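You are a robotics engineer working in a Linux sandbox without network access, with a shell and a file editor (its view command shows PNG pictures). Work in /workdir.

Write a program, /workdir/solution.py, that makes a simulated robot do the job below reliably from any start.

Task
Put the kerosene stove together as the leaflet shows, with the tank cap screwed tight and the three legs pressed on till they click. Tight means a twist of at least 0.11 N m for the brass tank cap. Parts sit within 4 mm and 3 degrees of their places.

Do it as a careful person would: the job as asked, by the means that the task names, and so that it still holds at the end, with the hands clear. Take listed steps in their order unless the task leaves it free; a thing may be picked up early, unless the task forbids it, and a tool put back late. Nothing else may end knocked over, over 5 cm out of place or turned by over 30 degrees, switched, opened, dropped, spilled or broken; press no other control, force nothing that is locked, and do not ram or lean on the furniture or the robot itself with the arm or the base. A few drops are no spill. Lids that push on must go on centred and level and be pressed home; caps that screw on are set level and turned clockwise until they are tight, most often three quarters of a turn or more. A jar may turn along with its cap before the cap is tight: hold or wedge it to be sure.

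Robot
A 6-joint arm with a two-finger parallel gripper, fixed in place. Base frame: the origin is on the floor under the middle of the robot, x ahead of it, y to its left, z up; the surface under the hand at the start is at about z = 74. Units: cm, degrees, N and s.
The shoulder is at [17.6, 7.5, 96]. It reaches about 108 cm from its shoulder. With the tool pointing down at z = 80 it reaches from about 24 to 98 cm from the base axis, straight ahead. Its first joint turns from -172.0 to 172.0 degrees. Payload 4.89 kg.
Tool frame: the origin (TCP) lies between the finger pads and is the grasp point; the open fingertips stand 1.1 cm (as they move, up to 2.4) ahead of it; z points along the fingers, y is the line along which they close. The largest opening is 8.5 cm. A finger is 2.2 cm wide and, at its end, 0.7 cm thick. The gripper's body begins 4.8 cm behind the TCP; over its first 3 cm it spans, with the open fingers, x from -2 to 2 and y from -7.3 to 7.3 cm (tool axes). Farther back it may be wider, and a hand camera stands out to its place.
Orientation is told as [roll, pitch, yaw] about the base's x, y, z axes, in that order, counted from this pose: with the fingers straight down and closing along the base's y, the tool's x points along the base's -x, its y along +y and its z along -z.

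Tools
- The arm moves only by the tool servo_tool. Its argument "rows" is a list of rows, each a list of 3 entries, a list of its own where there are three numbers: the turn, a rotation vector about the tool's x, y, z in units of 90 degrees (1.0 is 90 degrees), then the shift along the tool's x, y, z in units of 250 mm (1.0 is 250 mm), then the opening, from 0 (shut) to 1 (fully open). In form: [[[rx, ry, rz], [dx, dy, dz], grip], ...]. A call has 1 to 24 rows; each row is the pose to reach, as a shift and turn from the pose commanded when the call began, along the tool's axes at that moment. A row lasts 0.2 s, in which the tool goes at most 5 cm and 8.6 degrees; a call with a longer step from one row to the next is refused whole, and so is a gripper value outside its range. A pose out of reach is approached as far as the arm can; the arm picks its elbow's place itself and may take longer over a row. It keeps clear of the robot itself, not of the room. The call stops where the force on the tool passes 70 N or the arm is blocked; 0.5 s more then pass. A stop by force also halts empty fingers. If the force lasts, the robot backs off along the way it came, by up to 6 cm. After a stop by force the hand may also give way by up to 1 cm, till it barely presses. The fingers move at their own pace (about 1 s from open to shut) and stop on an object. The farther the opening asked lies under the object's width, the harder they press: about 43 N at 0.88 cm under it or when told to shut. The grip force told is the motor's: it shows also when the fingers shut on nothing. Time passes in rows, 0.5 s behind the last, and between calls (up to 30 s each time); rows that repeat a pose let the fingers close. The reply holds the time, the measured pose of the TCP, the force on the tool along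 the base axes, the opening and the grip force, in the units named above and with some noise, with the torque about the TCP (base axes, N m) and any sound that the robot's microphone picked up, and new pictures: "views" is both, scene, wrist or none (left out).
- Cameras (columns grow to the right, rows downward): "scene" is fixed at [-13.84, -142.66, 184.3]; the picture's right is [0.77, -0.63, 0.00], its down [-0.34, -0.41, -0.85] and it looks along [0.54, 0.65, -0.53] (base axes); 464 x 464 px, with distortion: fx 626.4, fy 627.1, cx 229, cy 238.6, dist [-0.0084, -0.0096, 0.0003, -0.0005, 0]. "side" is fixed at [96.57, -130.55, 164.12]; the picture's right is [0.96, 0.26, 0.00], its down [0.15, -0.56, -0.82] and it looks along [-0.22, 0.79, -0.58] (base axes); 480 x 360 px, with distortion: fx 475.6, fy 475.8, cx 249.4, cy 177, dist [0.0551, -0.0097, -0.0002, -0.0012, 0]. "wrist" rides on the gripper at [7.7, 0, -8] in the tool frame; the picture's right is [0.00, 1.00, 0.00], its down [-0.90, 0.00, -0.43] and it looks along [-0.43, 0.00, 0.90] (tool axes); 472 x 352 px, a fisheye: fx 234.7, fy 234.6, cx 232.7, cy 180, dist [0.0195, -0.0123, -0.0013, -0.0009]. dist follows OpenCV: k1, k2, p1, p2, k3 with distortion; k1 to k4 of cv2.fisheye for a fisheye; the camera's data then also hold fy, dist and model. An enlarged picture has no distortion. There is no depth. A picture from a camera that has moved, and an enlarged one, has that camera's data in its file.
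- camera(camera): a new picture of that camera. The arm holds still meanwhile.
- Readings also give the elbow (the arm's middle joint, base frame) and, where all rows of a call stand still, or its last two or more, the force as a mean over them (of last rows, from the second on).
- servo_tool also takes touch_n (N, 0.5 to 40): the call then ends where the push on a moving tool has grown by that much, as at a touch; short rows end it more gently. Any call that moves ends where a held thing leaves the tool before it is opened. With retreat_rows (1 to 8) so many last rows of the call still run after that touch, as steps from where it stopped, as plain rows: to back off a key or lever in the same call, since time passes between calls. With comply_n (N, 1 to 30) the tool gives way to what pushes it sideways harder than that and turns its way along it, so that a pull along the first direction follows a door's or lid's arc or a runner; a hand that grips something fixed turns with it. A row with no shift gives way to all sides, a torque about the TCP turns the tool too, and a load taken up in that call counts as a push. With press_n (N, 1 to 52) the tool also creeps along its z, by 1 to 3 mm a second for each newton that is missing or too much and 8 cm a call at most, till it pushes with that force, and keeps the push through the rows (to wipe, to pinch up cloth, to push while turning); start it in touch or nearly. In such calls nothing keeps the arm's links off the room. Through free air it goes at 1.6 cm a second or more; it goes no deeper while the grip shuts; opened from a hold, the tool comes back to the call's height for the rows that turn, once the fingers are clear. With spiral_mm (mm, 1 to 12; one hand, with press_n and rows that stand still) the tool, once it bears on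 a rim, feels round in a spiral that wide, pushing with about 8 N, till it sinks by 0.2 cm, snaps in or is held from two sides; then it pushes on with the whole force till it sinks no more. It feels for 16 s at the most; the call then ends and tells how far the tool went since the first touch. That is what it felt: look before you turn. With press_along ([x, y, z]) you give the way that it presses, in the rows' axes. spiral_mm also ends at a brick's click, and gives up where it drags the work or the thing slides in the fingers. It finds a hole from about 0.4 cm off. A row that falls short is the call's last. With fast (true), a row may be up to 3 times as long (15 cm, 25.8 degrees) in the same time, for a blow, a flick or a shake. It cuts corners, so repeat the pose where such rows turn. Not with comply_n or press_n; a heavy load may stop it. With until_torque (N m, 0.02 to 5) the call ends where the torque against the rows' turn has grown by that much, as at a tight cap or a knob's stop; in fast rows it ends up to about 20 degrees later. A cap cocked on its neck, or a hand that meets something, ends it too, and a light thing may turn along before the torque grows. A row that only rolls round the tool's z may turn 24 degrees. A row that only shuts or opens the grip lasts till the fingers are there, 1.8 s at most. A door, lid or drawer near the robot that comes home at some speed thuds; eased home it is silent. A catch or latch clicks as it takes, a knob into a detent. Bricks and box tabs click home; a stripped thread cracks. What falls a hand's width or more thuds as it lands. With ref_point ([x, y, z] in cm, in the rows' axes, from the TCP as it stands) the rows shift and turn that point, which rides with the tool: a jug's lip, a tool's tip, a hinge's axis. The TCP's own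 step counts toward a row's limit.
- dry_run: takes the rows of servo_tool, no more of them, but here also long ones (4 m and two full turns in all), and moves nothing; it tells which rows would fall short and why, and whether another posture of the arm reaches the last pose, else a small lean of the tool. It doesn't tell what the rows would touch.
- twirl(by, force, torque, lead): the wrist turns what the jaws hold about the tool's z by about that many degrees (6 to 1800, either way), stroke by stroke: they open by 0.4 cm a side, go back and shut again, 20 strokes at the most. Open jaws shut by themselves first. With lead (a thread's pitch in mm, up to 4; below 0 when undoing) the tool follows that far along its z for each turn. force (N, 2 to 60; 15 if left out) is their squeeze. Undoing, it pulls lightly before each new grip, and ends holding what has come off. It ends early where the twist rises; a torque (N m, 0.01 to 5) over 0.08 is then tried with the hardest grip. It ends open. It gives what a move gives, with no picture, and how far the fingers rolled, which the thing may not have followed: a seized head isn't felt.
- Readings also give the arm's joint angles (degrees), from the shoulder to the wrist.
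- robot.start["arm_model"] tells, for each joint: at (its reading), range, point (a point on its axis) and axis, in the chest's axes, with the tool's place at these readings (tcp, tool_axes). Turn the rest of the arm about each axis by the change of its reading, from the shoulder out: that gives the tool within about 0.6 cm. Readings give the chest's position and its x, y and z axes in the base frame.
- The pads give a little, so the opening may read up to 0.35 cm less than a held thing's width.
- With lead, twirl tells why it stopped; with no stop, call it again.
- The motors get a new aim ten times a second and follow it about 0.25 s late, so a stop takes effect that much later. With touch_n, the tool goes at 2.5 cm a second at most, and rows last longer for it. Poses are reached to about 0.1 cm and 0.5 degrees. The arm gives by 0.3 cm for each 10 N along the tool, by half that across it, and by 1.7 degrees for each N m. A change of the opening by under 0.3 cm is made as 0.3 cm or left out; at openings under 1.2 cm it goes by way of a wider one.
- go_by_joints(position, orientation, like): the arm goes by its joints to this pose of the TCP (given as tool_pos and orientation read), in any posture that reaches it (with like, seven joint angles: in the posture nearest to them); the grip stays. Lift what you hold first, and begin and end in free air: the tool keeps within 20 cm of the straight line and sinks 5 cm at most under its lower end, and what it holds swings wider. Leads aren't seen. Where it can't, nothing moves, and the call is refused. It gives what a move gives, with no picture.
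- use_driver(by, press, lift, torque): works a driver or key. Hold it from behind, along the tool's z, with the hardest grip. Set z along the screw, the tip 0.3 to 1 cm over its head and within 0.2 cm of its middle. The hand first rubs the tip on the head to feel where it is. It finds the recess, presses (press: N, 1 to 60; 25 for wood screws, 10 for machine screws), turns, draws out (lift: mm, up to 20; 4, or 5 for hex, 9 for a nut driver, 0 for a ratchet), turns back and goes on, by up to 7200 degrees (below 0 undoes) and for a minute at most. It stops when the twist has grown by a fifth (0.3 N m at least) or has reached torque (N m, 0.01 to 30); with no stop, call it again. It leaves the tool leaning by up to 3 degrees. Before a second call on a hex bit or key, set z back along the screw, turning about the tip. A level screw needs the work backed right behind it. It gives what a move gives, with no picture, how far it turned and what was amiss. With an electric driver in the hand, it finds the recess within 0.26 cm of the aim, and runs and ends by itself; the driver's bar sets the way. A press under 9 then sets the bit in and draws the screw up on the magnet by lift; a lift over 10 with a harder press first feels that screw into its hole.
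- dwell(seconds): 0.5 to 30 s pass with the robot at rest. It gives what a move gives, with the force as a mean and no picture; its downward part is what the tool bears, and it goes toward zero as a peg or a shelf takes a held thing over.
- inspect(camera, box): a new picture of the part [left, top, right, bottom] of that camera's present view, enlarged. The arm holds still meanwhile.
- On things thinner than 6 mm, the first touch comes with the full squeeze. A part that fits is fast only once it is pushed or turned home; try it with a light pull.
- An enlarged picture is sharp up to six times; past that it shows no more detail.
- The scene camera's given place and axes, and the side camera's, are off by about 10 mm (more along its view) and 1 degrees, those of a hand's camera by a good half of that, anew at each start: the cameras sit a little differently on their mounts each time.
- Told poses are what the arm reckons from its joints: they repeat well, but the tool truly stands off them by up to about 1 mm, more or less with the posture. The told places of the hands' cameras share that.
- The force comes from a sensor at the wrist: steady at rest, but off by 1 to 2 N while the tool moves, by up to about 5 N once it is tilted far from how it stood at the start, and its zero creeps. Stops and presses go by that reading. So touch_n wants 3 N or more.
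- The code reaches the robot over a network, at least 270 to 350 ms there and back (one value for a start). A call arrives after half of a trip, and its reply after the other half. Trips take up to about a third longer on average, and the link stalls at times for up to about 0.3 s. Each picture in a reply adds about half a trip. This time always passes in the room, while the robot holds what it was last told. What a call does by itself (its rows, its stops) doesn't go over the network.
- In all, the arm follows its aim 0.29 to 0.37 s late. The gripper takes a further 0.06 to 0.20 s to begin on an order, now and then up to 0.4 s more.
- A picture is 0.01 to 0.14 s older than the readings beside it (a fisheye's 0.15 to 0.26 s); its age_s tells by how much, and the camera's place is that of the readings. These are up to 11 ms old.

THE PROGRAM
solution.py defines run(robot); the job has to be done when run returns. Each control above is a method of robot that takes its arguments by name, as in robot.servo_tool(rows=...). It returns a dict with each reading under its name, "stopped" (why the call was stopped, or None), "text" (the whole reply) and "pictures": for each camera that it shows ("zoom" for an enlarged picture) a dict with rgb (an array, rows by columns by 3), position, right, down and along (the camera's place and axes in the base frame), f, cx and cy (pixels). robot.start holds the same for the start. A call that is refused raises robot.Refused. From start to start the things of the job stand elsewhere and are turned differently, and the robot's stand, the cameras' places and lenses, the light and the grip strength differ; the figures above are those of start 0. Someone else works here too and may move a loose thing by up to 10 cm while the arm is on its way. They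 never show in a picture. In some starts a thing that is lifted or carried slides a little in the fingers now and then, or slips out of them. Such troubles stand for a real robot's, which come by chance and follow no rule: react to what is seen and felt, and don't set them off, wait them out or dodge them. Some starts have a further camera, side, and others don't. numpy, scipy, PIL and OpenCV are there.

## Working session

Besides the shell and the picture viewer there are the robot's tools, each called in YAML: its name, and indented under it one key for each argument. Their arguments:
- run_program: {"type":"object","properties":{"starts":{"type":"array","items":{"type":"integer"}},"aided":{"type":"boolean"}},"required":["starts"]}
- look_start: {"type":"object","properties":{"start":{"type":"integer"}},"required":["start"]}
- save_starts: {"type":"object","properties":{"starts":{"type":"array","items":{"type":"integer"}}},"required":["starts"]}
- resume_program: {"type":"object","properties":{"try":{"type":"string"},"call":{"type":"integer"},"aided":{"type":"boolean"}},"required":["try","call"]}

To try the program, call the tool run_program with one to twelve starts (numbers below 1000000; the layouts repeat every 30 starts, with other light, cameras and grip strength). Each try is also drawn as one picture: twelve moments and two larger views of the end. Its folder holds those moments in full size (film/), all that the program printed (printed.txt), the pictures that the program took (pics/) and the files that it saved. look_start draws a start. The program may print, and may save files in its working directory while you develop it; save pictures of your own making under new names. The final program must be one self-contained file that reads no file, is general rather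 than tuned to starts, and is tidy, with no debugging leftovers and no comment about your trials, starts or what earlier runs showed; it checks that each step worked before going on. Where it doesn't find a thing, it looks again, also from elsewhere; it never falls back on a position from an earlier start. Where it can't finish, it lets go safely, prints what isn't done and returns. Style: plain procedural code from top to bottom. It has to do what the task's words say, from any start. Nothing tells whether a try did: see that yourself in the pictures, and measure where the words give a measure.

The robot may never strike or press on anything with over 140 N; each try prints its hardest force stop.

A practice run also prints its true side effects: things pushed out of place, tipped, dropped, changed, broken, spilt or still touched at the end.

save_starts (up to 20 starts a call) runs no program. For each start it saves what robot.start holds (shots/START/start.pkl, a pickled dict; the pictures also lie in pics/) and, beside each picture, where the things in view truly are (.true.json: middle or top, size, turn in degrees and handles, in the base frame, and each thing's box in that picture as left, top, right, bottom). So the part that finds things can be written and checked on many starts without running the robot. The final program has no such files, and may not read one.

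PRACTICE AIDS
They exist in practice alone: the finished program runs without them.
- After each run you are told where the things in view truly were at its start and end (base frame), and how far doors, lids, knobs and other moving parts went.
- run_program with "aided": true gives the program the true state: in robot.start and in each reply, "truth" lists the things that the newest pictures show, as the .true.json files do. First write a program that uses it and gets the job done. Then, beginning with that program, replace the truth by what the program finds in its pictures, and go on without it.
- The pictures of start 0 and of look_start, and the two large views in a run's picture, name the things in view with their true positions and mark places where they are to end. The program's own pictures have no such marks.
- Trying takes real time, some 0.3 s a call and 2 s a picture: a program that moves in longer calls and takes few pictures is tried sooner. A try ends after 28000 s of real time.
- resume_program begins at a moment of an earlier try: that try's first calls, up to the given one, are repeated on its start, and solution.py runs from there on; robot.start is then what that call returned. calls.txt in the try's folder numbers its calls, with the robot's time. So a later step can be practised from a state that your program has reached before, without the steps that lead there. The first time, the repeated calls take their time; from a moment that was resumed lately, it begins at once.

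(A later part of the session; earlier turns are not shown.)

View /workdir/dev/t.png

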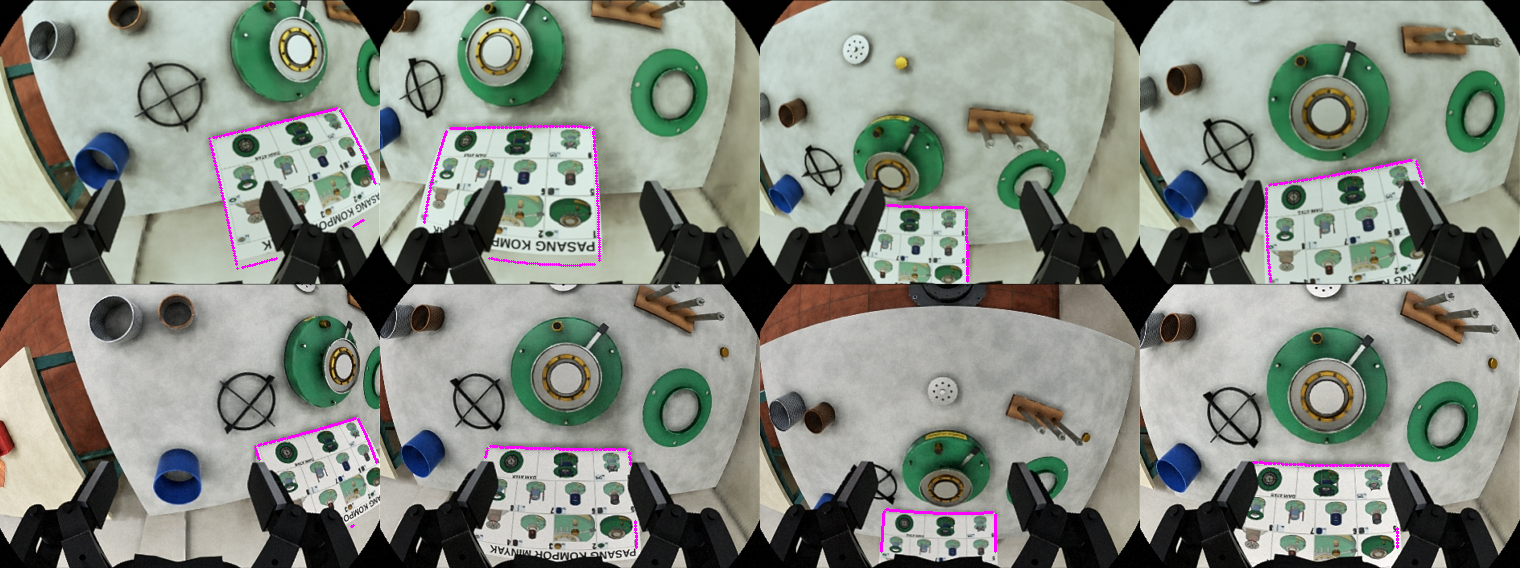

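```bash
cd /workdir/dev && wc -l core.py && sed -n 1,420p core.py
```

```text
1519 core.py
"""Puts the kerosene stove together, guided by the wrist camera and by touch.

Each part has a model of tubes, boxes and painted circles. Parts are found by colour and outline, and their poses are
measured by fitting the model's edges to the picture: on the table, in the fingers and on the stove.
Lengths are in cm, angles in degrees. A part's origin is the middle of its foot.
"""
from types import SimpleNamespace as Record

import cv2
import numpy as np
from scipy import ndimage
from scipy.spatial.transform import Rotation

TABLE = 74.0
TABLE_MIDDLE, TABLE_REACH = np.array([70.0, -5.0, TABLE]), (41, 75)
UP = np.array([0.0, 0.0, 1.0])
FINGERS_DOWN = np.diag([-1.0, 1.0, -1.0])
SHOULDER = np.array([6.0, 0.0, 96.0])
FULL_OPENING = 8.5
LONGEST_STRETCH = 80.3
OFFSETS = np.arange(-20, 20.1, 0.5)
LEGS = ['leg 1', 'leg 2', 'leg 3']
SLEEVES = ['narrow sleeve', 'wide sleeve', 'jacket']
ORDER = ['cap', 'narrow sleeve', 'spreader', 'wide sleeve', 'jacket', *LEGS, 'top ring', 'pan support']

state = Record()


class Retry(Exception):
    """The present step went wrong and has to begin again."""


class Unfinished(Exception):
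    """The job cannot go on."""


# ---------------------------------------------------------------- geometry

def rot(vector):
    return Rotation.from_rotvec(vector, degrees=True).as_matrix()


def rotvec(matrix):
    return Rotation.from_matrix(matrix).as_rotvec(degrees=True)


def spin(angle):
    return rot([0, 0, angle])


def heading(angle):
    return np.array([np.cos(np.radians(angle)), np.sin(np.radians(angle)), 0])


def wrap(angle, period=360):
    return (angle + period / 2) % period - period / 2


def length(vector):
    return float(np.linalg.norm(vector))


def bearing(point):
    return np.degrees(np.arctan2(point[1] - SHOULDER[1], point[0] - SHOULDER[0]))


def lean_of(direction, upright=UP):
    """The rotation vector that takes upright to direction."""
    axis = np.cross(upright, direction)
    return axis * np.degrees(np.arctan2(length(axis), upright @ direction)) / max(length(axis), 1e-9)


def yaw_of(axes):
    return np.degrees(np.arctan2(axes[1, 0] - axes[0, 1], axes[0, 0] + axes[1, 1]))


def tilt_of(thing):
    return length(lean_of(thing.axes[:, 2]))


def around(radius, angles):
    return [tuple(radius * heading(angle)[:2]) for angle in angles]


def circle(radius, z, x=0, y=0):
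    """Points on a level circle, and their outward directions."""
    count = int(min(10 + 22 * radius, 120))
    angles = (np.arange(count) + 0.5) * 2 * np.pi / count
    outward = np.c_[np.cos(angles), np.sin(angles), np.zeros(count)]
    return [x, y, z] + radius * outward, outward


# ---------------------------------------------------------------- models of the parts

def model(tubes=(), marks=(), boxes=(), bulk=(), **facts):
    """tubes and bulk: (inner, outer, low, high[, x, y]); marks: (radius, z[, x, y]); boxes: (middle, half sizes).

    Edge points carry their tangent and the normals of the two faces that meet there.
    """
    tubes, bulk = (np.array([(*tube, 0, 0)[:6] for tube in some]).reshape(-1, 6) for some in (tubes, [*tubes, *bulk]))
    edges = []
    for inner, outer, low, high, x, y in tubes:
        for radius, side in [(outer, 1), (inner, -1)] if inner else [(outer, 1)]:
            points, outward = circle(radius, low, x, y)
            tangents = np.cross(UP, outward)
            edges.append((points, tangents, side * outward, -UP))
            edges.append((points + (high - low) * UP, tangents, -UP if inner else outward, UP))
    for mark in marks:
        points, outward = circle(*mark)
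        edges.append((points, np.cross(UP, outward), UP, -UP))
    for middle, half in boxes:
        for axis in range(3):
            along, a, b = np.roll(np.diag(half), axis, 0)
            steps = np.linspace(-0.95, 0.95, int(5 * along.sum()) + 1)[:, None]
            for p, q in ((a, b), (a, -b), (-a, b), (-a, -b)):
                edges.append((middle + p + q + steps * along, along / along.sum(), p, q))
    return Record(tubes=tubes, bulk=bulk, edges=np.hstack([np.broadcast_arrays(*edge) for edge in edges]),
                  height=bulk[:, 3].max(), radius=(bulk[:, 1] + np.hypot(*bulk[:, 4:].T)).max(), **facts)


STUDS = around(10.8, (0, 120, 240))
NECK = around(10.4, [190])[0]
PEGS = [(x, 0, 1.4) for x in (-5.8, 0, 5.8)]

# period: the turn after which a part looks the same (0 if round). skin: circles (radius, z) that show its colour.
# rims: circles that show as edges from afar.
MODELS = {
    'tank': model(
        tubes=[(0, 12.48, 0, 4.5), (0, 6.83, 9.45, 10.2), (0, 1.0, 5, 7.3, *NECK)],
        marks=[(3.89, 10.15), (2.96, 10.2), (0.75, 7.65, *NECK)] + [(0.28, 6.55, *p) for p in STUDS]
        + [(0.28, 10.4, *p) for p in around(4.2, range(18, 360, 36))],
        bulk=[(0, 2, 5, 8, *radius * heading(145)[:2]) for radius in (7, 9.5, 12)],
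        period=360, colour='green', skin=[(10, 5), (11.7, 4)], rims=[(6.83, 10.2), (3.89, 10.2), (2.96, 10.2)]),
    'cap': model(
        tubes=[(0, 1.44, 0.05, 1.48)], marks=[(1.03, 0.05)],
        period=0, colour='brass', skin=[(0.4, 1.4), (1, 0.8)], rims=[(1.44, 1.4), (1.44, 0)]),
    'narrow sleeve': model(
        tubes=[(3.27, 3.58, 0, 6.6)],
        period=0, colour='brown', skin=[(3.4, 6.6), (3.4, 3)], rims=[(3.58, 6.6), (3.27, 6.6)]),
    'spreader': model(
        tubes=[(0, 3.67, 0.63, 0.8), (0, 0.68, 0.8, 2.05), (2.7, 3.0, 0, 0.63)],
        marks=[(0.26, 0.8, *p) for p in around(2.13, range(0, 360, 45))],
        period=45, colour='speck', skin=[(2.13, 0.8)], rims=[(3.67, 0.7)]),
    'wide sleeve': model(
        tubes=[(4.77, 5.08, 0, 8.2)],
        period=0, colour='grey', skin=[(4.9, 6), (4.9, 2)], rims=[(4.77, 8.2), (5, 0)]),
    'jacket': model(
        tubes=[(5.97, 6.28, 0, 9.8)],
        period=0, colour='blue', skin=[(6.1, 9), (6.1, 3)], rims=[(6.28, 9.8), (6.1, 0)]),
    'board': model(
        boxes=[([0, 0, 0.68], [8.48, 2.98, 0.68])], bulk=[(0, 3.6, 0, 1.4, x, 0) for x in (-6, -2, 2, 6)],
        period=180, colour='wood', skin=[(1.2, 1.3), (2.5, 1.3), (5, 1.3), (8, 1.3)], rims=[]),
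    'leg': model(
        tubes=[(0, 0.725, 0, 12.87), (0, 0.92, 12.87, 13.17), (0, 0.39, 13.17, 14.2)],
        period=0, colour=None, skin=[], rims=[]),
    'top ring': model(
        tubes=[(7.03, 12.2, 0, 0.3), (6.78, 7.03, 0, 1.7)], marks=[(0.565, 0.15, *p) for p in STUDS],
        period=120, colour='green', skin=[(8, 0.3), (11.5, 0.3)], rims=[(12.2, 0.3), (6.78, 0)]),
    'pan support': model(
        tubes=[(7.26, 7.95, 0, 0.53)], boxes=[([0, 0, 2.5], [9.3, 0.16, 0.66]), ([0, 0, 2.5], [0.16, 9.3, 0.66])],
        bulk=[(0, 9.3, 0, 3.2)],
        period=90, colour='black', skin=[(7.6, 0.4)], rims=[(7.95, 0.5), (7.26, 0)]),
}

# Lowest and highest (brightness, red / green, blue / green) with the table top taken as white,
# and the share of a part's skin that usually shows the colour.
COLOURS = {
    'green': ((0.1, 0, 0.3), (1.2, 0.7, 0.95), 0.85),
    'blue': ((0.05, 0, 1.3), (1.2, 1.1, 9), 0.85),
    'brass': ((0.25, 0.9, 0), (2, 1.8, 0.52), 0.85),
    'wood': ((0.25, 1.28, 0.48), (1, 1.8, 0.8), 0.4),
    'brown': ((0.05, 1.1, 0.5), (0.8, 1.9, 0.95), 0.85),
    'grey': ((0.1, 0.88, 0.88), (0.8, 1.08, 1.17), 0.75),
    'speck': ((0, 0.8, 0.8), (0.8, 1.15, 1.25), 0.25),
    'black': ((0, 0.8, 0.65), (0.45, 1.25, 1.2), 0.8),
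    'steel': ((0.1, 0.85, 0.85), (3, 1.12, 1.2), 0.8),
    'table': ((0.4, 0.9, 0.85), (3, 1.1, 1.15), 1),
}


def handling(wall, tip, width, approach, release, seat=None, lead=None, slack=None, steepest=142.5, retreat=7):
    """wall: radius of the wall that is pinched (0: gripped across the middle); tip: fingertips' height over the foot;
    width, approach, release: openings; seat: the foot's height over the table when fitted; lead: the height over the
    seat from which the part is lined up; slack: the height over the seat under which it has found its way in;
    steepest: the greatest angle between fingers and part; retreat: how far the hand draws back, along x, y and z.
    """
    return Record(wall=wall, tip=tip, width=width, approach=approach, release=release, seat=seat, lead=lead,
                  slack=slack, steepest=steepest, retreat=np.array(retreat))


HANDLING = {
    'cap': handling(0, 0.32, 2.88, 5.0, 5.0, 6.85, 3.5, 0.4),
    'narrow sleeve': handling(0, 3.0, 7.16, 8.5, 8.5, 9.4, 2.5, 0.4),
    'spreader': handling(0, 1.03, 1.35, 4.0, 3.5, 15.4, 2.5, 0.4),
    'wide sleeve': handling(4.94, 6.85, 0.35, 2.4, 1.6, 9.4, 2.5, 0.4, steepest=52.5),
    'jacket': handling(6.14, 8.35, 0.35, 2.4, 1.6, 9.4, 2.5, 0.4, steepest=52.5),
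    'leg': handling(0, 8.7, 1.6, 4.0, 4.0, 5.1, 4.5, 0.7),
    'top ring': handling(6.85, 0.55, 0.3, 1.8, 1.4, 18.2, 2.5, 0.8, steepest=52.5),
    'pan support': handling(0, 0.6, 2.69, 4.5, 4.0, 18.5, 2.5, 0.4, steepest=52.5),
}

# A flat part that has landed upside down is taken by its rim and stood on its edge, from where it tips upright.
# The pan support then leans on the fingers, and sinks as they draw away level.
OVERTURNED = {
    'spreader': handling(0, -0.5, 7.34, 8.5, 8.5, steepest=127.5),
    'pan support': handling(7.6, -0.45, 0.85, 3.0, 3.0, steepest=127.5, retreat=(16, 16, 0)),
}


def new_thing(name, pos, axes=np.eye(3)):
    kind = name.rstrip(' 123')
    return Record(name=name, kind=kind, model=MODELS[kind], handling=HANDLING.get(kind),
                  pos=np.array(pos, float), axes=axes, fitted=name == 'tank')


def others(name):
    return [thing for thing in state.things.values() if thing.name != name]


def stove():
    return [thing for thing in state.things.values() if thing.fitted]


def corners_of(thing):
    """Points that span the room a thing takes."""
    rings = [circle(outer, z, x, y)[0][::3] for _, outer, low, high, x, y in thing.model.bulk for z in (low, high)]
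    return thing.pos + np.vstack(rings) @ thing.axes.T


def middle_of(thing):
    return thing.pos + thing.axes[:, 2] * thing.model.bulk[0, 2:4].mean()


def pillars(thing):
    """Upright cylinders (x, y, radius, bottom, top) that cover a thing."""
    _, outer, low, high, x, y = thing.model.bulk.T
    middles = thing.pos + np.c_[x, y, (low + high) / 2] @ thing.axes.T
    slant = length(thing.axes[:2, 2])
    half = abs(thing.axes[2, 2]) * (high - low) / 2 + slant * outer
    return np.c_[middles[:, :2], outer + slant * (high - low) / 2, middles[:, 2] - half, middles[:, 2] + half]


def shift_things(things, shift, turn=np.eye(3), pivot=np.zeros(3)):
    for thing in things:
        thing.pos, thing.axes = pivot + turn @ (thing.pos - pivot) + shift, turn @ thing.axes


def variant(thing, shift=0, turn=np.eye(3)):
    """A copy of a thing, turned about its middle and shifted."""
    copy = new_thing(thing.name, thing.pos, thing.axes)
    shift_things([copy], shift, turn, middle_of(thing))
    return copy


def upended(thing):
    return variant(thing, turn=rot(180 * thing.axes[:, 0]))


def settled(thing, tilt):
    """A copy of a thing that rests on the table with this tilt."""
    lean = lean_of(thing.axes[:, 2] + 1e-5 * thing.axes[:, 0])
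    copy = variant(thing, turn=rot(lean * (tilt / length(lean) - 1)))
    return variant(copy, (TABLE - corners_of(copy)[:, 2].min()) * UP)


# ---------------------------------------------------------------- pictures

def make_view(picture):
    left, _, right = np.linalg.svd(np.array([picture['right'], picture['down'], picture['along']]).T)
    return Record(image=cv2.GaussianBlur(picture['rgb'].astype(np.float32), (0, 0), 0.7),
                  place=np.array(picture['position'], float), axes=left @ right,
                  focal=np.array([picture['f'], picture.get('fy', picture['f'])]),
                  middle=np.array([picture['cx'], picture['cy']]),
                  fisheye=picture['dist'] if picture.get('model') == 'fisheye' else None,
                  hand_pos=state.pos, hand_axes=state.axes, opening=state.reply['opening'], tints={})


def eye_of(view):
    """The camera's place, corrected by how it was found to sit on its mount."""
    return view.place + view.axes @ state.mount[:3]


def project(view, points):
    local = (points - eye_of(view)) @ (view.axes @ rot(state.mount[3:]))
    if view.fisheye is None:
        scale = 1 / np.maximum(local[..., 2], 0.5)
    else:
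        off_axis = np.hypot(local[..., 0], local[..., 1]) + 1e-9
        angle = np.minimum(np.arctan2(off_axis, local[..., 2]), 1.3)
        scale = angle * np.polyval([*view.fisheye[::-1], 1], angle ** 2) / off_axis
    return local[..., :2] * scale[..., None] * view.focal + view.middle


def sample(image, pixels):
    """The image's values at a list or a grid of pixels; zero outside it."""
    values = cv2.remap(image, pixels.astype(np.float32).reshape(len(pixels), -1, 2), None, cv2.INTER_LINEAR)
    return values.reshape(pixels.shape[:-1] + image.shape[2:])


def fingertip(opening):
    """How far the fingertips stand ahead of the TCP."""
    return 2.43 - 1.29 * (opening / FULL_OPENING) ** 2


def cover(mask, view, points):
    pixels = np.clip(project(view, points), -3000, 3000).round().astype(np.int32)
    cv2.fillConvexPoly(mask, cv2.convexHull(pixels), 0)


def clear_mask(view):
    """One where the picture shows the room, zero on the gripper and outside the lens."""
    mask = np.ones(view.image.shape[:2], np.uint8)
    if view.fisheye is not None:
        mask = cv2.circle(0 * mask, [int(c) for c in view.middle], int(1.03 * view.focal[0]), 1, -1)
    gap, tip = view.opening / 2, fingertip(view.opening)
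    finger = 1.1, [(gap + 0.1, tip - 0.2), (gap + 0.7, tip - 0.2), (gap + 0.1, tip - 5), (gap + 2, tip - 5)]
    linkage = 1.5, [(gap + 0.5, tip - 4.8), (gap + 2.8, tip - 4.6), (7.3, -6), (7.3, -9), (gap / 3 + 0.6, -7)]
    palm = 3.6, [(0, -6.3), (5, -6.3), (0, -10), (5, -10)]
    for side in (1, -1):
        for depth, profile in (finger, linkage, palm):
            points = np.array([(x, side * y, z) for y, z in profile for x in (-depth, depth)])
            cover(mask, view, view.hand_pos + points @ view.hand_axes.T)
    return cv2.erode(mask, np.ones((5, 5), np.uint8), borderValue=0)


def hidden(points, eye, thing, margin):
    """Which points lie behind the thing's tubes, grown by margin. A thing's own points take a margin below zero."""
    start, end = (points - thing.pos) @ thing.axes, (eye - thing.pos) @ thing.axes
    ray = (end - start)[:, None]
    inner, outer, low, high = thing.model.tubes[:, :4].T
    flat = start[:, None, :2] - thing.model.tubes[:, 4:]
    levels = (np.array([low - margin, high + margin])[:, None] - start[:, 2:]) / (ray[..., 2] + 1e-9)
    first, last = np.clip(np.sort(levels, 0), 0, 1)
    nearest = np.clip(-(flat * ray[..., :2]).sum(2) / ((ray[..., :2] ** 2).sum(2) + 1e-9), first, last)
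    radii = np.linalg.norm(flat + np.array([nearest, first, last])[..., None] * ray[..., :2], axis=3)
    crossed = (last > first) & (radii[0] < outer + margin) & (radii.max(0) > inner - margin)
    sunk_in = (first == 0) & (radii[1] < outer + margin) & (radii[1] > inner - margin)
    return (crossed & ~(sunk_in & (margin < 0))).any(1)


def in_sight(points, view, mask, things):
    """Which points are covered neither by the gripper nor by these things."""
    seen = sample(mask, project(view, points)) > 0
    for other in things:
        seen &= ~hidden(points, eye_of(view), other, 0.1)
    return seen


def tint(view, colour):
    """One where the picture has this colour. A speck is a small dark spot on a bright ground."""
    if colour not in view.tints:
        pixels = view.image[::4, ::4].reshape(-1, 3)
        pale = pixels[(pixels.min(1) > 0.65 * pixels.max(1)) & (pixels.max(1) > 70)]
        rgb = view.image / (np.median(pale, 0) if len(pale) > 50 else 170) + 0.02
        brightness = rgb.mean(2)
        if colour == 'speck':
            ground = cv2.morphologyEx(brightness, cv2.MORPH_CLOSE, np.ones((11, 11)))
            brightness = np.where(ground > 0.55, brightness / ground, 1)
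        traits = np.dstack([brightness, rgb[..., 0] / rgb[..., 1], rgb[..., 2] / rgb[..., 1]])
        low, high, _ = COLOURS[colour]
        view.tints[colour] = ((traits >= low) & (traits <= high)).all(2).astype(np.float32)
    return view.tints[colour]


# ---------------------------------------------------------------- fitting models to pictures

def outline(thing, view, mask):
    """The visible edge points of a thing, and their tangents."""
    eye = (eye_of(view) - thing.pos) @ thing.axes
    points, tangents, face, other_face = thing.model.edges
    on_contour = (face * (eye - points)).sum(1) * (other_face * (eye - points)).sum(1) < 0
    points, tangents = [points[on_contour]], [tangents[on_contour]]
    for _, outer, low, high, x, y in thing.model.tubes:
        dx, dy = eye[:2] - (x, y)
        if np.hypot(dx, dy) > 1.05 * outer and high - low > 0.9:
            heights = np.arange(low + 0.2, high - 0.1, 0.3)[:, None]
            for side in (1, -1):
                angle = np.arctan2(dy, dx) + side * np.arccos(outer / np.hypot(dx, dy))
                points.append([x + outer * np.cos(angle), y + outer * np.sin(angle), 0] + heights * UP)
                tangents.append(np.ones_like(heights) * UP)
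    points, tangents = thing.pos + np.vstack(points) @ thing.axes.T, np.vstack(tangents) @ thing.axes.T
    seen = in_sight(points, view, mask, others(thing.name)) & ~hidden(points, eye_of(view), thing, -0.03)
    return points[seen], tangents[seen]


def evidence(things, view):
    """Looks across the things' outlines for edges in the picture.

    For each outline point: its place, the pixels it moves across the outline per cm of shift, and for each of OFFSETS
    the strength and the exact offset of the edge that lies there.
    """
    mask = clear_mask(view)
    points, tangents = (np.vstack(part) for part in zip(*(outline(thing, view, mask) for thing in things)))
    if not len(points):
        return points, points, np.zeros((0, len(OFFSETS))), np.zeros((0, len(OFFSETS)))
    pixels = project(view, points)
    along = project(view, points + 0.01 * tangents) - pixels
    along /= np.linalg.norm(along, axis=1, keepdims=True) + 1e-12
    across = along[:, ::-1] * [1, -1]
    pull = np.stack([100 * ((project(view, points + 0.01 * unit) - pixels) * across).sum(1) for unit in np.eye(3)], 1)
    line = pixels[:, None] + OFFSETS[:, None] * across[:, None]
    a, b, c, d = (sample(view.image, line + 0.72 * (i * across + j * along)[:, None]) for i in (1, -1) for j in (1, -1))
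    step, drift = np.linalg.norm(a + b - c - d, axis=2) / 2, np.linalg.norm(a - b + c - d, axis=2) / 2
    contrast = step / ((a + b + c + d).mean(2) / 4 + 40)
    before, after = np.roll(step, 1, 1), np.roll(step, -1, 1)
    peak = (step > before) & (step >= after) & (sample(mask, line) > 0) & (np.abs(OFFSETS) < OFFSETS[-1])
    strength = peak * contrast ** 2 / (contrast ** 2 + 0.12 ** 2) * (step ** 2 / (step ** 2 + drift ** 2 + 1e-6)) ** 3
    where = OFFSETS + peak * 0.25 * (before - after) / np.minimum(before + after - 2 * step, -1e-6)
    return points, pull, strength, where


def blurred(table, width):
    bell = np.exp(-0.5 * (OFFSETS[np.abs(OFFSETS) < 3 * width] / width) ** 2)
    return ndimage.correlate1d(table, bell, axis=1, mode='constant')


def support(things, views):
    """The share of the things' visible outline that lies on edges in the pictures."""
    strength = np.vstack([evidence(things, view)[2] for view in views])
    return float(np.minimum(strength @ np.exp(-0.5 * OFFSETS ** 2), 1).sum() / (len(strength) + 5))
```

```bash
cd /workdir/dev && sed -n 420,900p core.py
```

```text
    return float(np.minimum(strength @ np.exp(-0.5 * OFFSETS ** 2), 1).sum() / (len(strength) + 5))


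def fit(things, views, spread, pivot=None, frame=np.eye(3), mount_spread=(0,) * 6):
    """Moves the things as one body till their outlines lie on the pictures' edges, and returns their support.

    spread tells how far off they may be: three shifts and three turns about pivot, in the axes of frame.
    mount_spread tells the same for the camera on its mount. Many guesses are refined at once and the best is kept.
    """
    spread = np.r_[spread, mount_spread].astype(float)
    poses, mount = [(thing.pos, thing.axes) for thing in things], state.mount
    pivot = things[0].pos if pivot is None else pivot
    best = np.zeros(12)
    for count, scatter, widths in ((100, 1, (3, 3, 2, 2, 1.4, 1.4, 1, 1)), (20, 0.2, (2, 1.4, 1.4, 1, 1, 0.8, 0.8)),
                                   (1, 0, (0.8,) * 4)):
        rows = []
        for view in views:
            points, pull, strength, where = evidence(things, view)
            slopes = np.c_[pull @ frame, np.radians(np.cross(points - pivot, pull)) @ frame,
                           -pull @ view.axes, -np.radians(np.cross(points - eye_of(view), pull)) @ view.axes]
            rows.append((slopes * spread, strength, where))
        slopes, strength, where = (np.vstack(part) for part in zip(*rows))
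        if len(slopes) < 12:
            return 0.0
        guesses = best + scatter * np.random.default_rng(0).normal(size=(count, 12)) * (spread > 0)
        guesses[0] = best
        each = np.arange(len(slopes))
        products = (slopes[:, :, None] * slopes[:, None]).reshape(-1, 144)
        for width in widths:
            moved = (guesses - best) @ slopes.T
            cells = np.clip(np.round(2 * (moved - OFFSETS[0])).astype(int), 0, len(OFFSETS) - 1)
            near = blurred(strength, width)[each, cells] * (np.abs(moved) < OFFSETS[-1])
            wanted = blurred(strength * where, width)[each, cells] / (near + 1e-9) + slopes @ best
            weights = near / (near + 0.3) / width ** 2
            merits = np.minimum(near, 1).sum(1) - (guesses ** 2).sum(1)
            normal = (weights @ products).reshape(-1, 12, 12) + np.eye(12)
            guesses = np.linalg.solve(normal, ((weights * wanted) @ slopes)[..., None])[..., 0]
        best = guesses[np.argmax(merits)]
        change = best * spread
        for thing, (thing.pos, thing.axes) in zip(things, poses):
            shift_things([thing], frame @ change[:3], rot(frame @ change[3:6]), pivot)
        state.mount = mount + change[6:]
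    return support(things, views)


def scan_yaw(things, views, period):
    """Turns the things about the first one's axis to the angle that suits the pictures best."""
    count = int(max(9, period / 2.5))
    step, merits = things[0].axes[:, 2] * period / count, []
    for _ in range(count):
        merits.append(support(things, views))
        shift_things(things, 0, rot(step), things[0].pos)
    shift_things(things, 0, rot(step * (np.argmax(merits) - count)), things[0].pos)


def colour_share(points, views, colour, covers):
    """How much of the colour the points show where nothing covers them, as a share of what is usual."""
    hits = np.concatenate([
        sample(tint(view, colour), project(view, points))[in_sight(points, view, clear_mask(view), covers)]
        for view in views])
    return (hits.sum() + 0.5) / (len(hits) * COLOURS[colour][2] + 1)


def colour_of(thing):
    """Bare steel shows its usual shade and pattern only while the part stands upright."""
    return 'steel' if thing.model.colour in ('grey', 'speck') and thing.name in state.handled else thing.model.colour


def gleam(view, spine, steps):
    """Where a steel rod through these points is brighter along its middle than at both flanks, sampled at steps."""
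    side = np.cross(spine[..., -1:, :] - spine[..., :1, :], eye_of(view) - spine)
    side /= np.linalg.norm(side, axis=-1, keepdims=True)
    shades = np.array([sample(view.image, project(view, spine + step * side)).sum(-1) for step in steps])
    third = len(steps) // 3
    flanks = np.maximum(shades[:third].min(0), shades[-third:].min(0))
    return (shades[third:-third].max(0) > 1.15 * flanks) & (shades.min(0) > 0)


def is_fallen_leg(thing):
    return thing.kind == 'leg' and tilt_of(thing) > 45


def has_its_colour(thing, views):
    if is_fallen_leg(thing):
        spine = thing.pos + np.arange(0.5, 12.6, 0.5)[:, None] * thing.axes[:, 2]
        seen = [in_sight(spine, view, clear_mask(view), others(thing.name)) for view in views]
        hits = np.concatenate([gleam(view, spine, np.linspace(-1.4, 1.4, 9))[some] for view, some in zip(views, seen)])
        return hits.sum() > 0.7 * len(hits) + 1
    if not thing.model.skin:
        return True
    points = thing.pos + np.vstack([circle(*ring)[0] for ring in thing.model.skin]) @ thing.axes.T
    return colour_share(points, views, colour_of(thing), others(thing.name)) > 0.55


# ---------------------------------------------------------------- searching pictures for parts that stand on the table

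def likely_places(name, form, views, middle, reach):
    """Up to four places, within reach of middle and at its height, where the pictures show this colour and rims."""
    cell = 0.35
    halo = [(3.1, 0.8)] if form.colour == 'speck' else [(max(form.skin + form.rims)[0] + 2, form.skin[0][1])]
    half = int((halo[0][0] + 1) / cell) + 2
    xs, ys = (cell * np.arange(-int(r / cell) - half, int(r / cell) + half + 1) for r in reach)
    grid = np.dstack(np.broadcast_arrays(xs[:, None], ys, 0)) + middle
    dx, dy = cell * np.mgrid[-half:half + 1, -half:half + 1]
    twice = 2 * np.arctan2(dy, dx)
    sums, totals = np.zeros((2, 3, *grid.shape[:2]))
    for view in views:
        mask = clear_mask(view)
        for other in others(name):
            if other.model.tubes.size and other.pos[2] + other.model.height > middle[2]:
                cover(mask, view, corners_of(other))
        nearness = 1 / (1 + (np.linalg.norm(grid - eye_of(view), axis=2).astype(np.float32) / 48) ** 6)
        planes = {z: project(view, grid + z * UP) for z in {z for _, z in form.skin + form.rims}}
        for index, rings in enumerate((form.skin, halo, form.rims)):
            for radius, z in rings:
                weights = sample(mask, planes[z]) * nearness
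                ring = np.exp(-0.5 * ((np.hypot(dx, dy) - radius) / 0.25) ** 2)
                ring /= ring.sum()
                totals[index] += cv2.filter2D(weights, -1, ring)
                if rings is form.rims:
                    gx, gy = np.gradient(np.log(sample(view.image, planes[z]) + 40), axis=(0, 1))
                    weights /= (gx * gx + gy * gy).sum(2) + 0.01
                    sums[index] += cv2.filter2D(weights * (gx * gx - gy * gy).sum(2), -1, ring * np.cos(twice))
                    sums[index] += cv2.filter2D(weights * (2 * gx * gy).sum(2), -1, ring * np.sin(twice))
                else:
                    sums[index] += cv2.filter2D(weights * sample(tint(view, form.colour), planes[z]), -1, ring)
    inside, outside, edged = (sums / (totals + [[[0.3]], [[0.05]], [[0.3]]]))[:, half:-half, half:-half]
    merit = np.maximum(inside - 0.7 * outside, 0) * (np.maximum(edged, 0) if form.rims else 1)
    peaks = np.argwhere((merit == ndimage.maximum_filter(merit, 11)) & (merit > 0.01))
    return [grid[tuple(peak + half)] for peak in sorted(peaks, key=lambda peak: -merit[tuple(peak)])[:4]]


def best_views(point, views, count):
    probes = point + np.array([(0, 0, 0), (5, 0, 0), (-5, 0, 0), (0, 5, 0), (0, -5, 0), (0, 0, 6)])
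    merits = [sample(clear_mask(view), project(view, probes)).mean() ** 2 / length(point - eye_of(view))
              for view in views]
    return [views[index] for index in np.argsort(merits)[::-1][:count]]


def on_free_table(thing, views):
    """Whether bare table top lies round the thing."""
    if any(other.name == 'tank' and length((other.pos - thing.pos)[:2]) < 12 for other in others(thing.name)):
        return False
    surround = circle(thing.model.radius + 3, TABLE, *thing.pos[:2])[0]
    return colour_share(surround, views, 'table', [thing, *others(thing.name)]) > 0.6


def with_its_legs(thing):
    """The thing and, if it is the board, the legs that are still on its pegs."""
    pegs = state.pegged.items() if thing.name == 'board' else ()
    return [thing] + [new_thing(name, thing.pos + thing.axes @ peg) for name, peg in pegs]


def search(name, views, middle=TABLE_MIDDLE, reach=TABLE_REACH, height_spread=0.0):
    """The best match for a thing that stands on the table, or None."""
    found = []
    for place in likely_places(name, MODELS[name], views, np.r_[middle[:2], TABLE], reach):
        thing, near = new_thing(name, place), best_views(place, views, 2)
        if not (has_its_colour(thing, near) and on_free_table(thing, near)):
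            continue
        if thing.model.period:
            if thing.model.tubes.size:
                fit([thing], near, [0.3, 0.3, height_spread, 0, 0, 0])
            scan_yaw([thing], near[:1], thing.model.period)
        if name in state.things and (state.things[name].axes.T @ thing.axes)[0, 0] < 0 and name == 'board':
            thing.axes = thing.axes @ spin(180)
        thing.support = fit(with_its_legs(thing), near, [0.4, 0.4, height_spread, 0, 0, 3])
        if thing.support > 0.33 and has_its_colour(thing, near):
            found.append(thing)
        if thing.support > 0.55:
            break
    return max(found, key=lambda thing: thing.support, default=None)


# ---------------------------------------------------------------- searching pictures for parts in any pose

def edge_map(view, known):
    """Each pixel's edge as a vector at twice the edge's angle; zero on the gripper and on what is known already."""
    mask = clear_mask(view)
    for point in project(view, np.vstack([outline(thing, view, mask)[0] for thing in known])):
        cv2.circle(mask, [int(c) for c in point.round()], 2, 0, -1)
    for x, y, radius, bottom, top in np.vstack([pillars(thing) for thing in known]):
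        if radius < 2.1:
            cover(mask, view, np.vstack([circle(radius, z, x, y)[0] for z in (bottom, top)]))
    down, right = np.gradient(np.log(view.image + 40), axis=(0, 1))
    edges = -((right + 1j * down) ** 2).sum(2)
    edges *= mask / (np.abs(edges) + 0.004)
    return cv2.GaussianBlur(np.dstack([edges.real, edges.imag]), (0, 0), 1.2)


def resting_heights(thing, places, axes, known):
    """The heights at which a part in these poses would lie on the table or on the known things."""
    corners = corners_of(new_thing(thing.name, (0, 0, 0)))
    corners = corners[::len(corners) // 40 + 1] @ axes.transpose(0, 2, 1)
    ground, origin = np.full((600, 600), TABLE, np.float32), np.array([150, 300])
    for x, y, radius, _, top in sorted((row for other in known for row in pillars(other)), key=lambda row: row[4]):
        cv2.circle(ground, [int(c) for c in origin + (2 * x + 0.5, 2 * y + 0.5)], int(2 * radius), top, -1)
    return (sample(ground, origin + 2 * (places[:, None, :2] + corners[..., :2])) - corners[..., 2]).max(1)


def pose_merits(thing, places, axes, views):
    """How well a part's sides, rims and colour agree with the pictures in each of many poses."""
    form, colour = thing.model, colour_of(thing)
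    _, outer, low, high = form.tubes[0, :4]
    rims, skin = (np.reshape([(*p, z) for radius, z in rings for p in around(radius, range(0, 360, 30))], (-1, 3))
                  @ axes.transpose(0, 2, 1) + places[:, None] for rings in (form.rims, form.skin))
    spine = places[:, None] + np.linspace(low, high, 12)[:, None] * axes[:, None, :, 2]
    edged, outlined, tinted, seen = np.zeros((4, len(places)))
    for view in views:
        side = np.cross(axes[..., 2], eye_of(view) - places)[:, None]
        side *= outer / np.linalg.norm(side, axis=2, keepdims=True)
        pixels = project(view, np.hstack([spine + side, spine - side, rims]))
        steps = np.gradient((pixels @ [1, 1j]).reshape(len(places), -1, 12), axis=2).reshape(len(places), -1)
        edged += (sample(view.edges, pixels) @ [1, -1j] * steps ** 2 / (np.abs(steps) + 1e-6)).real.sum(1)
        outlined += (np.abs(steps) * (0.3 + 0.7 * sample(view.clear, pixels))).sum(1)
        if form.skin:
            pixels = project(view, skin)
            tinted += sample(tint(view, colour) * view.clear, pixels).sum(1)
            seen += sample(view.clear, pixels).sum(1) * COLOURS[colour][2]
        else:
            clear = sample(view.clear, project(view, spine))
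            tinted += (gleam(view, spine, (-0.85, -0.25, 0, 0.25, 0.85)) * clear).sum(1)
            seen += clear.sum(1) * 0.7
    can_rest = np.abs(axes[:, 2, 2]) >= 0.5 * (thing.kind in OVERTURNED)
    return can_rest * edged / (outlined + 1) * np.minimum(tinted / (seen + 5), 1)


def likely_poses(thing, views, middle, reach):
    """Up to three poses, within reach of middle, in which a part may stand, lean or lie. The best comes first."""
    known, random = others(thing.name), np.random.default_rng(len(views))
    for view in views:
        view.edges, view.clear = edge_map(view, known), clear_mask(view).astype(np.float32)
    lying = 60 if thing.kind == 'leg' else 15 if thing.kind in SLEEVES else 3
    tilts = [0] * 10 + [90] * lying + list(range(5, 90, 5))
    batches = [(thing.pos[None], thing.axes[None], [9])]
    for _ in range(int(np.prod(reach) / 40) + 1):
        angles = np.c_[random.uniform(0, 360, 6000), random.choice(tilts, 6000)]
        axes = Rotation.from_euler('ZY', angles, degrees=True).as_matrix()
        places = middle + random.uniform(-1, 1, (len(axes), 3)) * [*reach, 0] - thing.model.height / 2 * axes[..., 2]
        places[:, 2] = resting_heights(thing, places, axes, known)
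        batches.append((places, axes, pose_merits(thing, places, axes, views)))
    places, axes, merits = (np.concatenate(part) for part in zip(*batches))
    places, axes = (some[np.argsort(-merits)[:500]] for some in (places, axes))
    merits = np.zeros(len(places))
    for step in np.r_[0, np.geomspace(1, 0.25, 60)]:
        new_axes = rot(random.normal(0, 5 * step, places.shape)) @ axes
        tried = places + random.normal(0, 0.7 * step, places.shape) + thing.model.height / 2 * (axes - new_axes)[..., 2]
        tried[:, 2] = np.clip(tried[:, 2], *(resting_heights(thing, tried, new_axes, under) for under in ([], known)))
        new_merits = pose_merits(thing, tried, new_axes, views)
        better = new_merits > merits
        places[better], axes[better], merits[better] = tried[better], new_axes[better], new_merits[better]
    guesses = []
    for index in np.argsort(-merits)[:(merits > max(0.12, 0.6 * merits.max())).sum()]:
        guess = new_thing(thing.name, places[index], axes[index])
        if all(length(middle_of(guess) - middle_of(other)) > 5 for other in guesses):
            guesses.append(guess)
    return guesses[:3]


def best_fit(guesses, views, spread):
    """Fits each guess, and returns the one that explains the most edges."""
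    gains = [(fit([guess], views, spread, middle_of(guess)) - 0.2)
             * sum(len(outline(guess, view, clear_mask(view))[0]) for view in views) for guess in guesses]
    return guesses[np.argmax(gains)]


def best_pose(guess, views, close_views):
    """Settles a rough guess: whether the part rests on the table or on something, and which way round it is."""
    resting, results = [settled(guess, 90 * (tilt_of(guess) > 60))], []
    if guess.kind == 'cap':
        resting = [settled(guess, 0)] + [variant(settled(guess, 90), turn=spin(yaw)) for yaw in range(-90, 90, 15)]
    if guess.kind in OVERTURNED:
        resting = [settled(guess, 0), settled(guess, 180)]
    if guess.kind == 'spreader':
        resting += [variant(settled(guess, 157), turn=spin(yaw)) for yaw in range(0, 360, 20)]
    for starts, spread in ((resting, [0.3, 0.3, 0, 0, 0, 3]), ([variant(guess)], [0.3, 0.3, 0.3, 3, 3, 2])):
        best, shifts = best_fit(starts, views, spread), [0]
        along = best.axes[:, 2]
        if best.model.period:
            scan_yaw([best], views, best.model.period)
        if best.kind == 'leg' and tilt_of(best) > 20:
            aside = np.cross(along, UP) / length(along[:2])
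            best = best_fit([variant(best, aside * step) for step in (0, 0.4, -0.4, 0.8, -0.8)], close_views, spread)
            shifts = np.arange(-3.5, 3.6, 0.5)
        # The ends of a lying cap look alike from above, so it keeps the direction that was guessed.
        ends_show = best.kind == 'spreader' or best.kind == 'cap' and abs(along[2]) > 0.5 or len(shifts) > 1
        ends = (best, upended(best)) if ends_show else (best,)
        results.append(best_fit([variant(end, along * shift) for end in ends for shift in shifts], close_views, spread))
    resting, free = results
    differs = abs(resting.axes[:, 2] @ free.axes[:, 2]) < 0.998 or middle_of(free)[2] > middle_of(resting)[2] + 2
    return free if differs and support([free], close_views) > support([resting], close_views) + 0.1 else resting


# ---------------------------------------------------------------- moving the arm

def tool_axes(yaw, lean=(0, 0, 0)):
    return rot(lean) @ spin(yaw) @ FINGERS_DOWN


def yaw_and_lean(pos, axes):
    """The tool's yaw, counted through the middle of the wrist's range at pos, followed by its lean."""
    lean, middle = lean_of(-axes[:, 2]), bearing(pos) - 12
    return np.r_[middle + wrap(yaw_of(rot(-lean) @ axes @ FINGERS_DOWN) - middle), lean]


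def stretch(pos, axes):
    """The distance that the upper arm and the forearm have to span for this pose."""
    wrist = pos - 24.2 * axes[:, 2] - SHOULDER
    sideways = heading(np.degrees(np.arctan2(wrist[1], wrist[0]) - np.arcsin(13.4 / max(length(wrist[:2]), 14))) + 90)
    link = np.cross(sideways, axes[:, 2])
    return length(wrist - 13.4 * sideways + 10 * link / length(link))


def hand_balls(opening):
    """Balls (x, y, z in the tool frame, radius) that cover the fingers, the gripper, the camera and the wrist."""
    gap = opening / 2
    finger = ((gap + 0.2, 1.6, 0.9), (gap + 0.4, 0, 1.1), (gap + 1.5, -3, 1.8), (gap / 2 + 3.8, -6, 2))
    return np.array([(0, side * y, z, radius) for y, z, radius in finger for side in (1, -1)]
                    + [(0, 0, -8, 4), (0, 0, -13, 4.5), (0, 0, -18, 4.5), (8.7, 0, -9.5, 2.6), (-5.5, 0, -12, 3)])


def note(reply):
    """Takes in the readings of a reply. A held thing follows the hand."""
    state.reply = reply
    state.pos = np.array(reply['tool_pos'], float)
    state.axes = Rotation.from_euler('xyz', reply['orientation'], degrees=True).as_matrix() @ FINGERS_DOWN
    state.clicked |= any(sound in str(reply.get('heard')) for sound in ('snap', 'click'))
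    if state.held:
        offset, turn = state.in_hand
        state.held.pos, state.held.axes = state.pos + state.axes @ offset, state.axes @ turn
    return reply


def aim_at_present_pose():
    state.aim, state.aim_axes = state.pos, state.axes


def check_hold():
    thing = state.held
    if thing and ('left the tool' in str(state.reply['stopped']) or state.reply['opening'] < 0.4 * thing.handling.width):
        state.held = None
        raise Retry(f'the {thing.name} left the fingers')


def follow(stations, step=4.5, turn=7.5, wait=0, **options):
    """Moves the tool through stations (place, yaw and lean); returns why it stopped on the way, or None."""
    stations = np.vstack([np.r_[state.aim, yaw_and_lean(state.aim, state.aim_axes)], stations])
    changes = np.diff(stations, axis=0)
    distances = np.linalg.norm(changes[:, :3], axis=1)
    swings = np.abs(changes[:, 3]) + np.linalg.norm(changes[:, 4:], axis=1)
    times = np.r_[0, np.cumsum(np.maximum(distances / step, swings / turn) + 1e-6)]
    ticks = np.r_[np.linspace(0, 1, int(np.ceil(times[-1])) + 1)[1:], [1] * wait] * times[-1]
    points = np.transpose([np.interp(ticks, times, column) for column in stations.T])
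    path = [(point[:3], tool_axes(point[3], point[4:])) for point in points]
    per_call = int(min(22, 170 // turn))
    for index in range(0, len(path), per_call):
        poses, frame = path[index:index + per_call], state.aim_axes.T
        rows = [[list(rotvec(frame @ a) / 90), list(frame @ (p - state.aim) / 25), state.opening / FULL_OPENING]
                for p, a in poses]
        stopped = note(state.robot.servo_tool(rows=rows, **options))['stopped']
        state.aim, state.aim_axes = poses[-1]
        if stopped or 'press_n' in options:
            state.aim = state.aim + (state.pos - state.aim) @ state.axes[:, 2] * state.axes[:, 2]
        astray = length(state.pos - state.aim) > 0.3 or length(rotvec(state.axes.T @ state.aim_axes)) > 1.5
        if astray or 'spiral_mm' in options:
            aim_at_present_pose()
        check_hold()
        if stopped:
            return stopped
    if distances.sum() > 8:
        state.aim = state.aim + 0.3 * (state.pos - state.aim)
        state.aim_axes = state.aim_axes @ rot(0.3 * rotvec(state.aim_axes.T @ state.axes))
    return None


def move(pos=None, axes=None, opening=None, **options):
    """Moves the tool in a straight line; what is not given stays as it is."""
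    pos = state.aim if pos is None else pos
    state.opening = state.opening if opening is None else opening
    return follow(np.r_[pos, yaw_and_lean(pos, state.aim_axes if axes is None else axes)], **options)


def set_opening(opening):
    move(opening=opening, wait=1)


def safe_height():
    """A height of the TCP at which the fingers, and what they hold, pass over everything."""
    name = state.held.name if state.held else None
    top = max([TABLE + 16] + [corners_of(thing)[:, 2].max() for thing in others(name)])
    hang = state.pos[2] - corners_of(state.held)[:, 2].min() if state.held else 0
    return top + 2.5 + max(hang, 2.5)


def travel(pos, axes, opening=None):
    """Goes to a pose, but no lower than the safe height, over the top of everything."""
    height, step = safe_height(), 2.5 if state.held else 4.5
    stopped = None
    if state.aim[2] < height - 0.3:
        back = -state.aim_axes[:, 2]
        way = back if back[2] > 0.5 and stretch(np.r_[state.aim[:2], height], state.aim_axes) > LONGEST_STRETCH else UP
        stopped = move(state.aim + way * (height - state.aim[2]) / way[2], step=step)
    if stopped or move(np.r_[pos[:2], max(pos[2], height)], axes, opening, step=step):
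        move(state.aim + 4 * UP, step=1.5)
        raise Retry('the arm was stopped on its way')


def look():
    return make_view(state.robot.camera(camera='wrist')['pictures']['wrist'])


def look_closer(view, point, radius):
    middle, size = project(view, point), view.image.shape[1::-1]
    half = radius * view.focal[0] / length(point - eye_of(view))
    box = [int(edge) for edge in np.r_[np.maximum(middle - half, 0), np.minimum(middle + half, size)]]
    return make_view(state.robot.inspect(camera='wrist', box=box)['pictures']['zoom'])


def look_at(point, turn=0, distance=32, pitch=0):
    """A picture of a point from above, with the hand turned by so much from its natural yaw."""
    yaw = bearing(point) + turn
    for outward in range(0, 65, 5):
        axes = tool_axes(yaw, pitch * heading(yaw + 90) - outward * heading(bearing(point) + 90))
        sight = axes @ [-0.26, 0, 0.966]
        pos = point - axes @ [7.7, 0, -8] - distance * sight
        pos = pos + sight * max(safe_height() - pos[2], 0) / min(sight[2], -0.5)
        if stretch(pos, axes) < LONGEST_STRETCH - 1:
            break
    travel(pos, axes, None if state.held else FULL_OPENING)
    return look()


# ---------------------------------------------------------------- finding the things

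def survey(turn=0):
    views = []
    for x, y in ((48, -36), (72, -38), (76, 0), (72, 36), (48, 34), (48, 0)):
        travel(np.array([x, y, TABLE + 38]), tool_axes(bearing((x, y)) / 2 + turn), FULL_OPENING)
        views.append(look())
    return views


def find_tank_and_calibrate(far_views):
    """Finds the tank, and from pictures of it how the camera really sits on the wrist. Tells whether that worked."""
    state.mount = np.zeros(6)
    matches = [(tank, view) for view in far_views if (tank := search('tank', [view], height_spread=1.0))]
    if not matches:
        return False
    tank, first = max(matches, key=lambda match: match[0].support)
    state.mount[:3] = (TABLE - tank.pos[2]) * UP @ first.axes
    tank.pos[2] = TABLE
    views, spread, mount_spread = [first], [0.6, 0.6, 0, 0, 0, 2], [0.5, 0.5, 0.6, 0.6, 0.6, 0.6]
    for turn, distance, pitch in ((0, 34, 0), (70, 25, 10), (0, 22, -8), (-70, 25, 10), (-130, 30, 20)):
        views.append(look_at(tank.pos + 9 * UP, turn, distance, pitch))
        fit([tank], views, spread, mount_spread=mount_spread)
    scan_yaw([tank], views[2:4], 360)
    views = views[1:] + best_views(tank.pos, far_views, 4)
    fit([tank], views, spread, mount_spread=mount_spread)
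    if fit([tank], views, spread, mount_spread=mount_spread) < 0.4:
        return False
    state.things['tank'] = tank
    return True


def remember(thing):
    state.things.update({part.name: part for part in with_its_legs(thing)})


def find_everything():
    names = ['top ring', 'jacket', 'board', 'pan support', 'narrow sleeve', 'wide sleeve', 'cap', 'spreader']
    for turn in (0, 70, -70):
        views = survey(turn)
        if 'tank' in state.things or find_tank_and_calibrate(views):
            for name in names:
                if name not in state.things and (thing := search(name, views)):
                    remember(thing)
        missing = [name for name in ['tank', *names] if name not in state.things]
        if not missing:
            state.homes = [state.things[name].pos for name in names]
            return
    raise Unfinished('not found: ' + ', '.join(missing))
```

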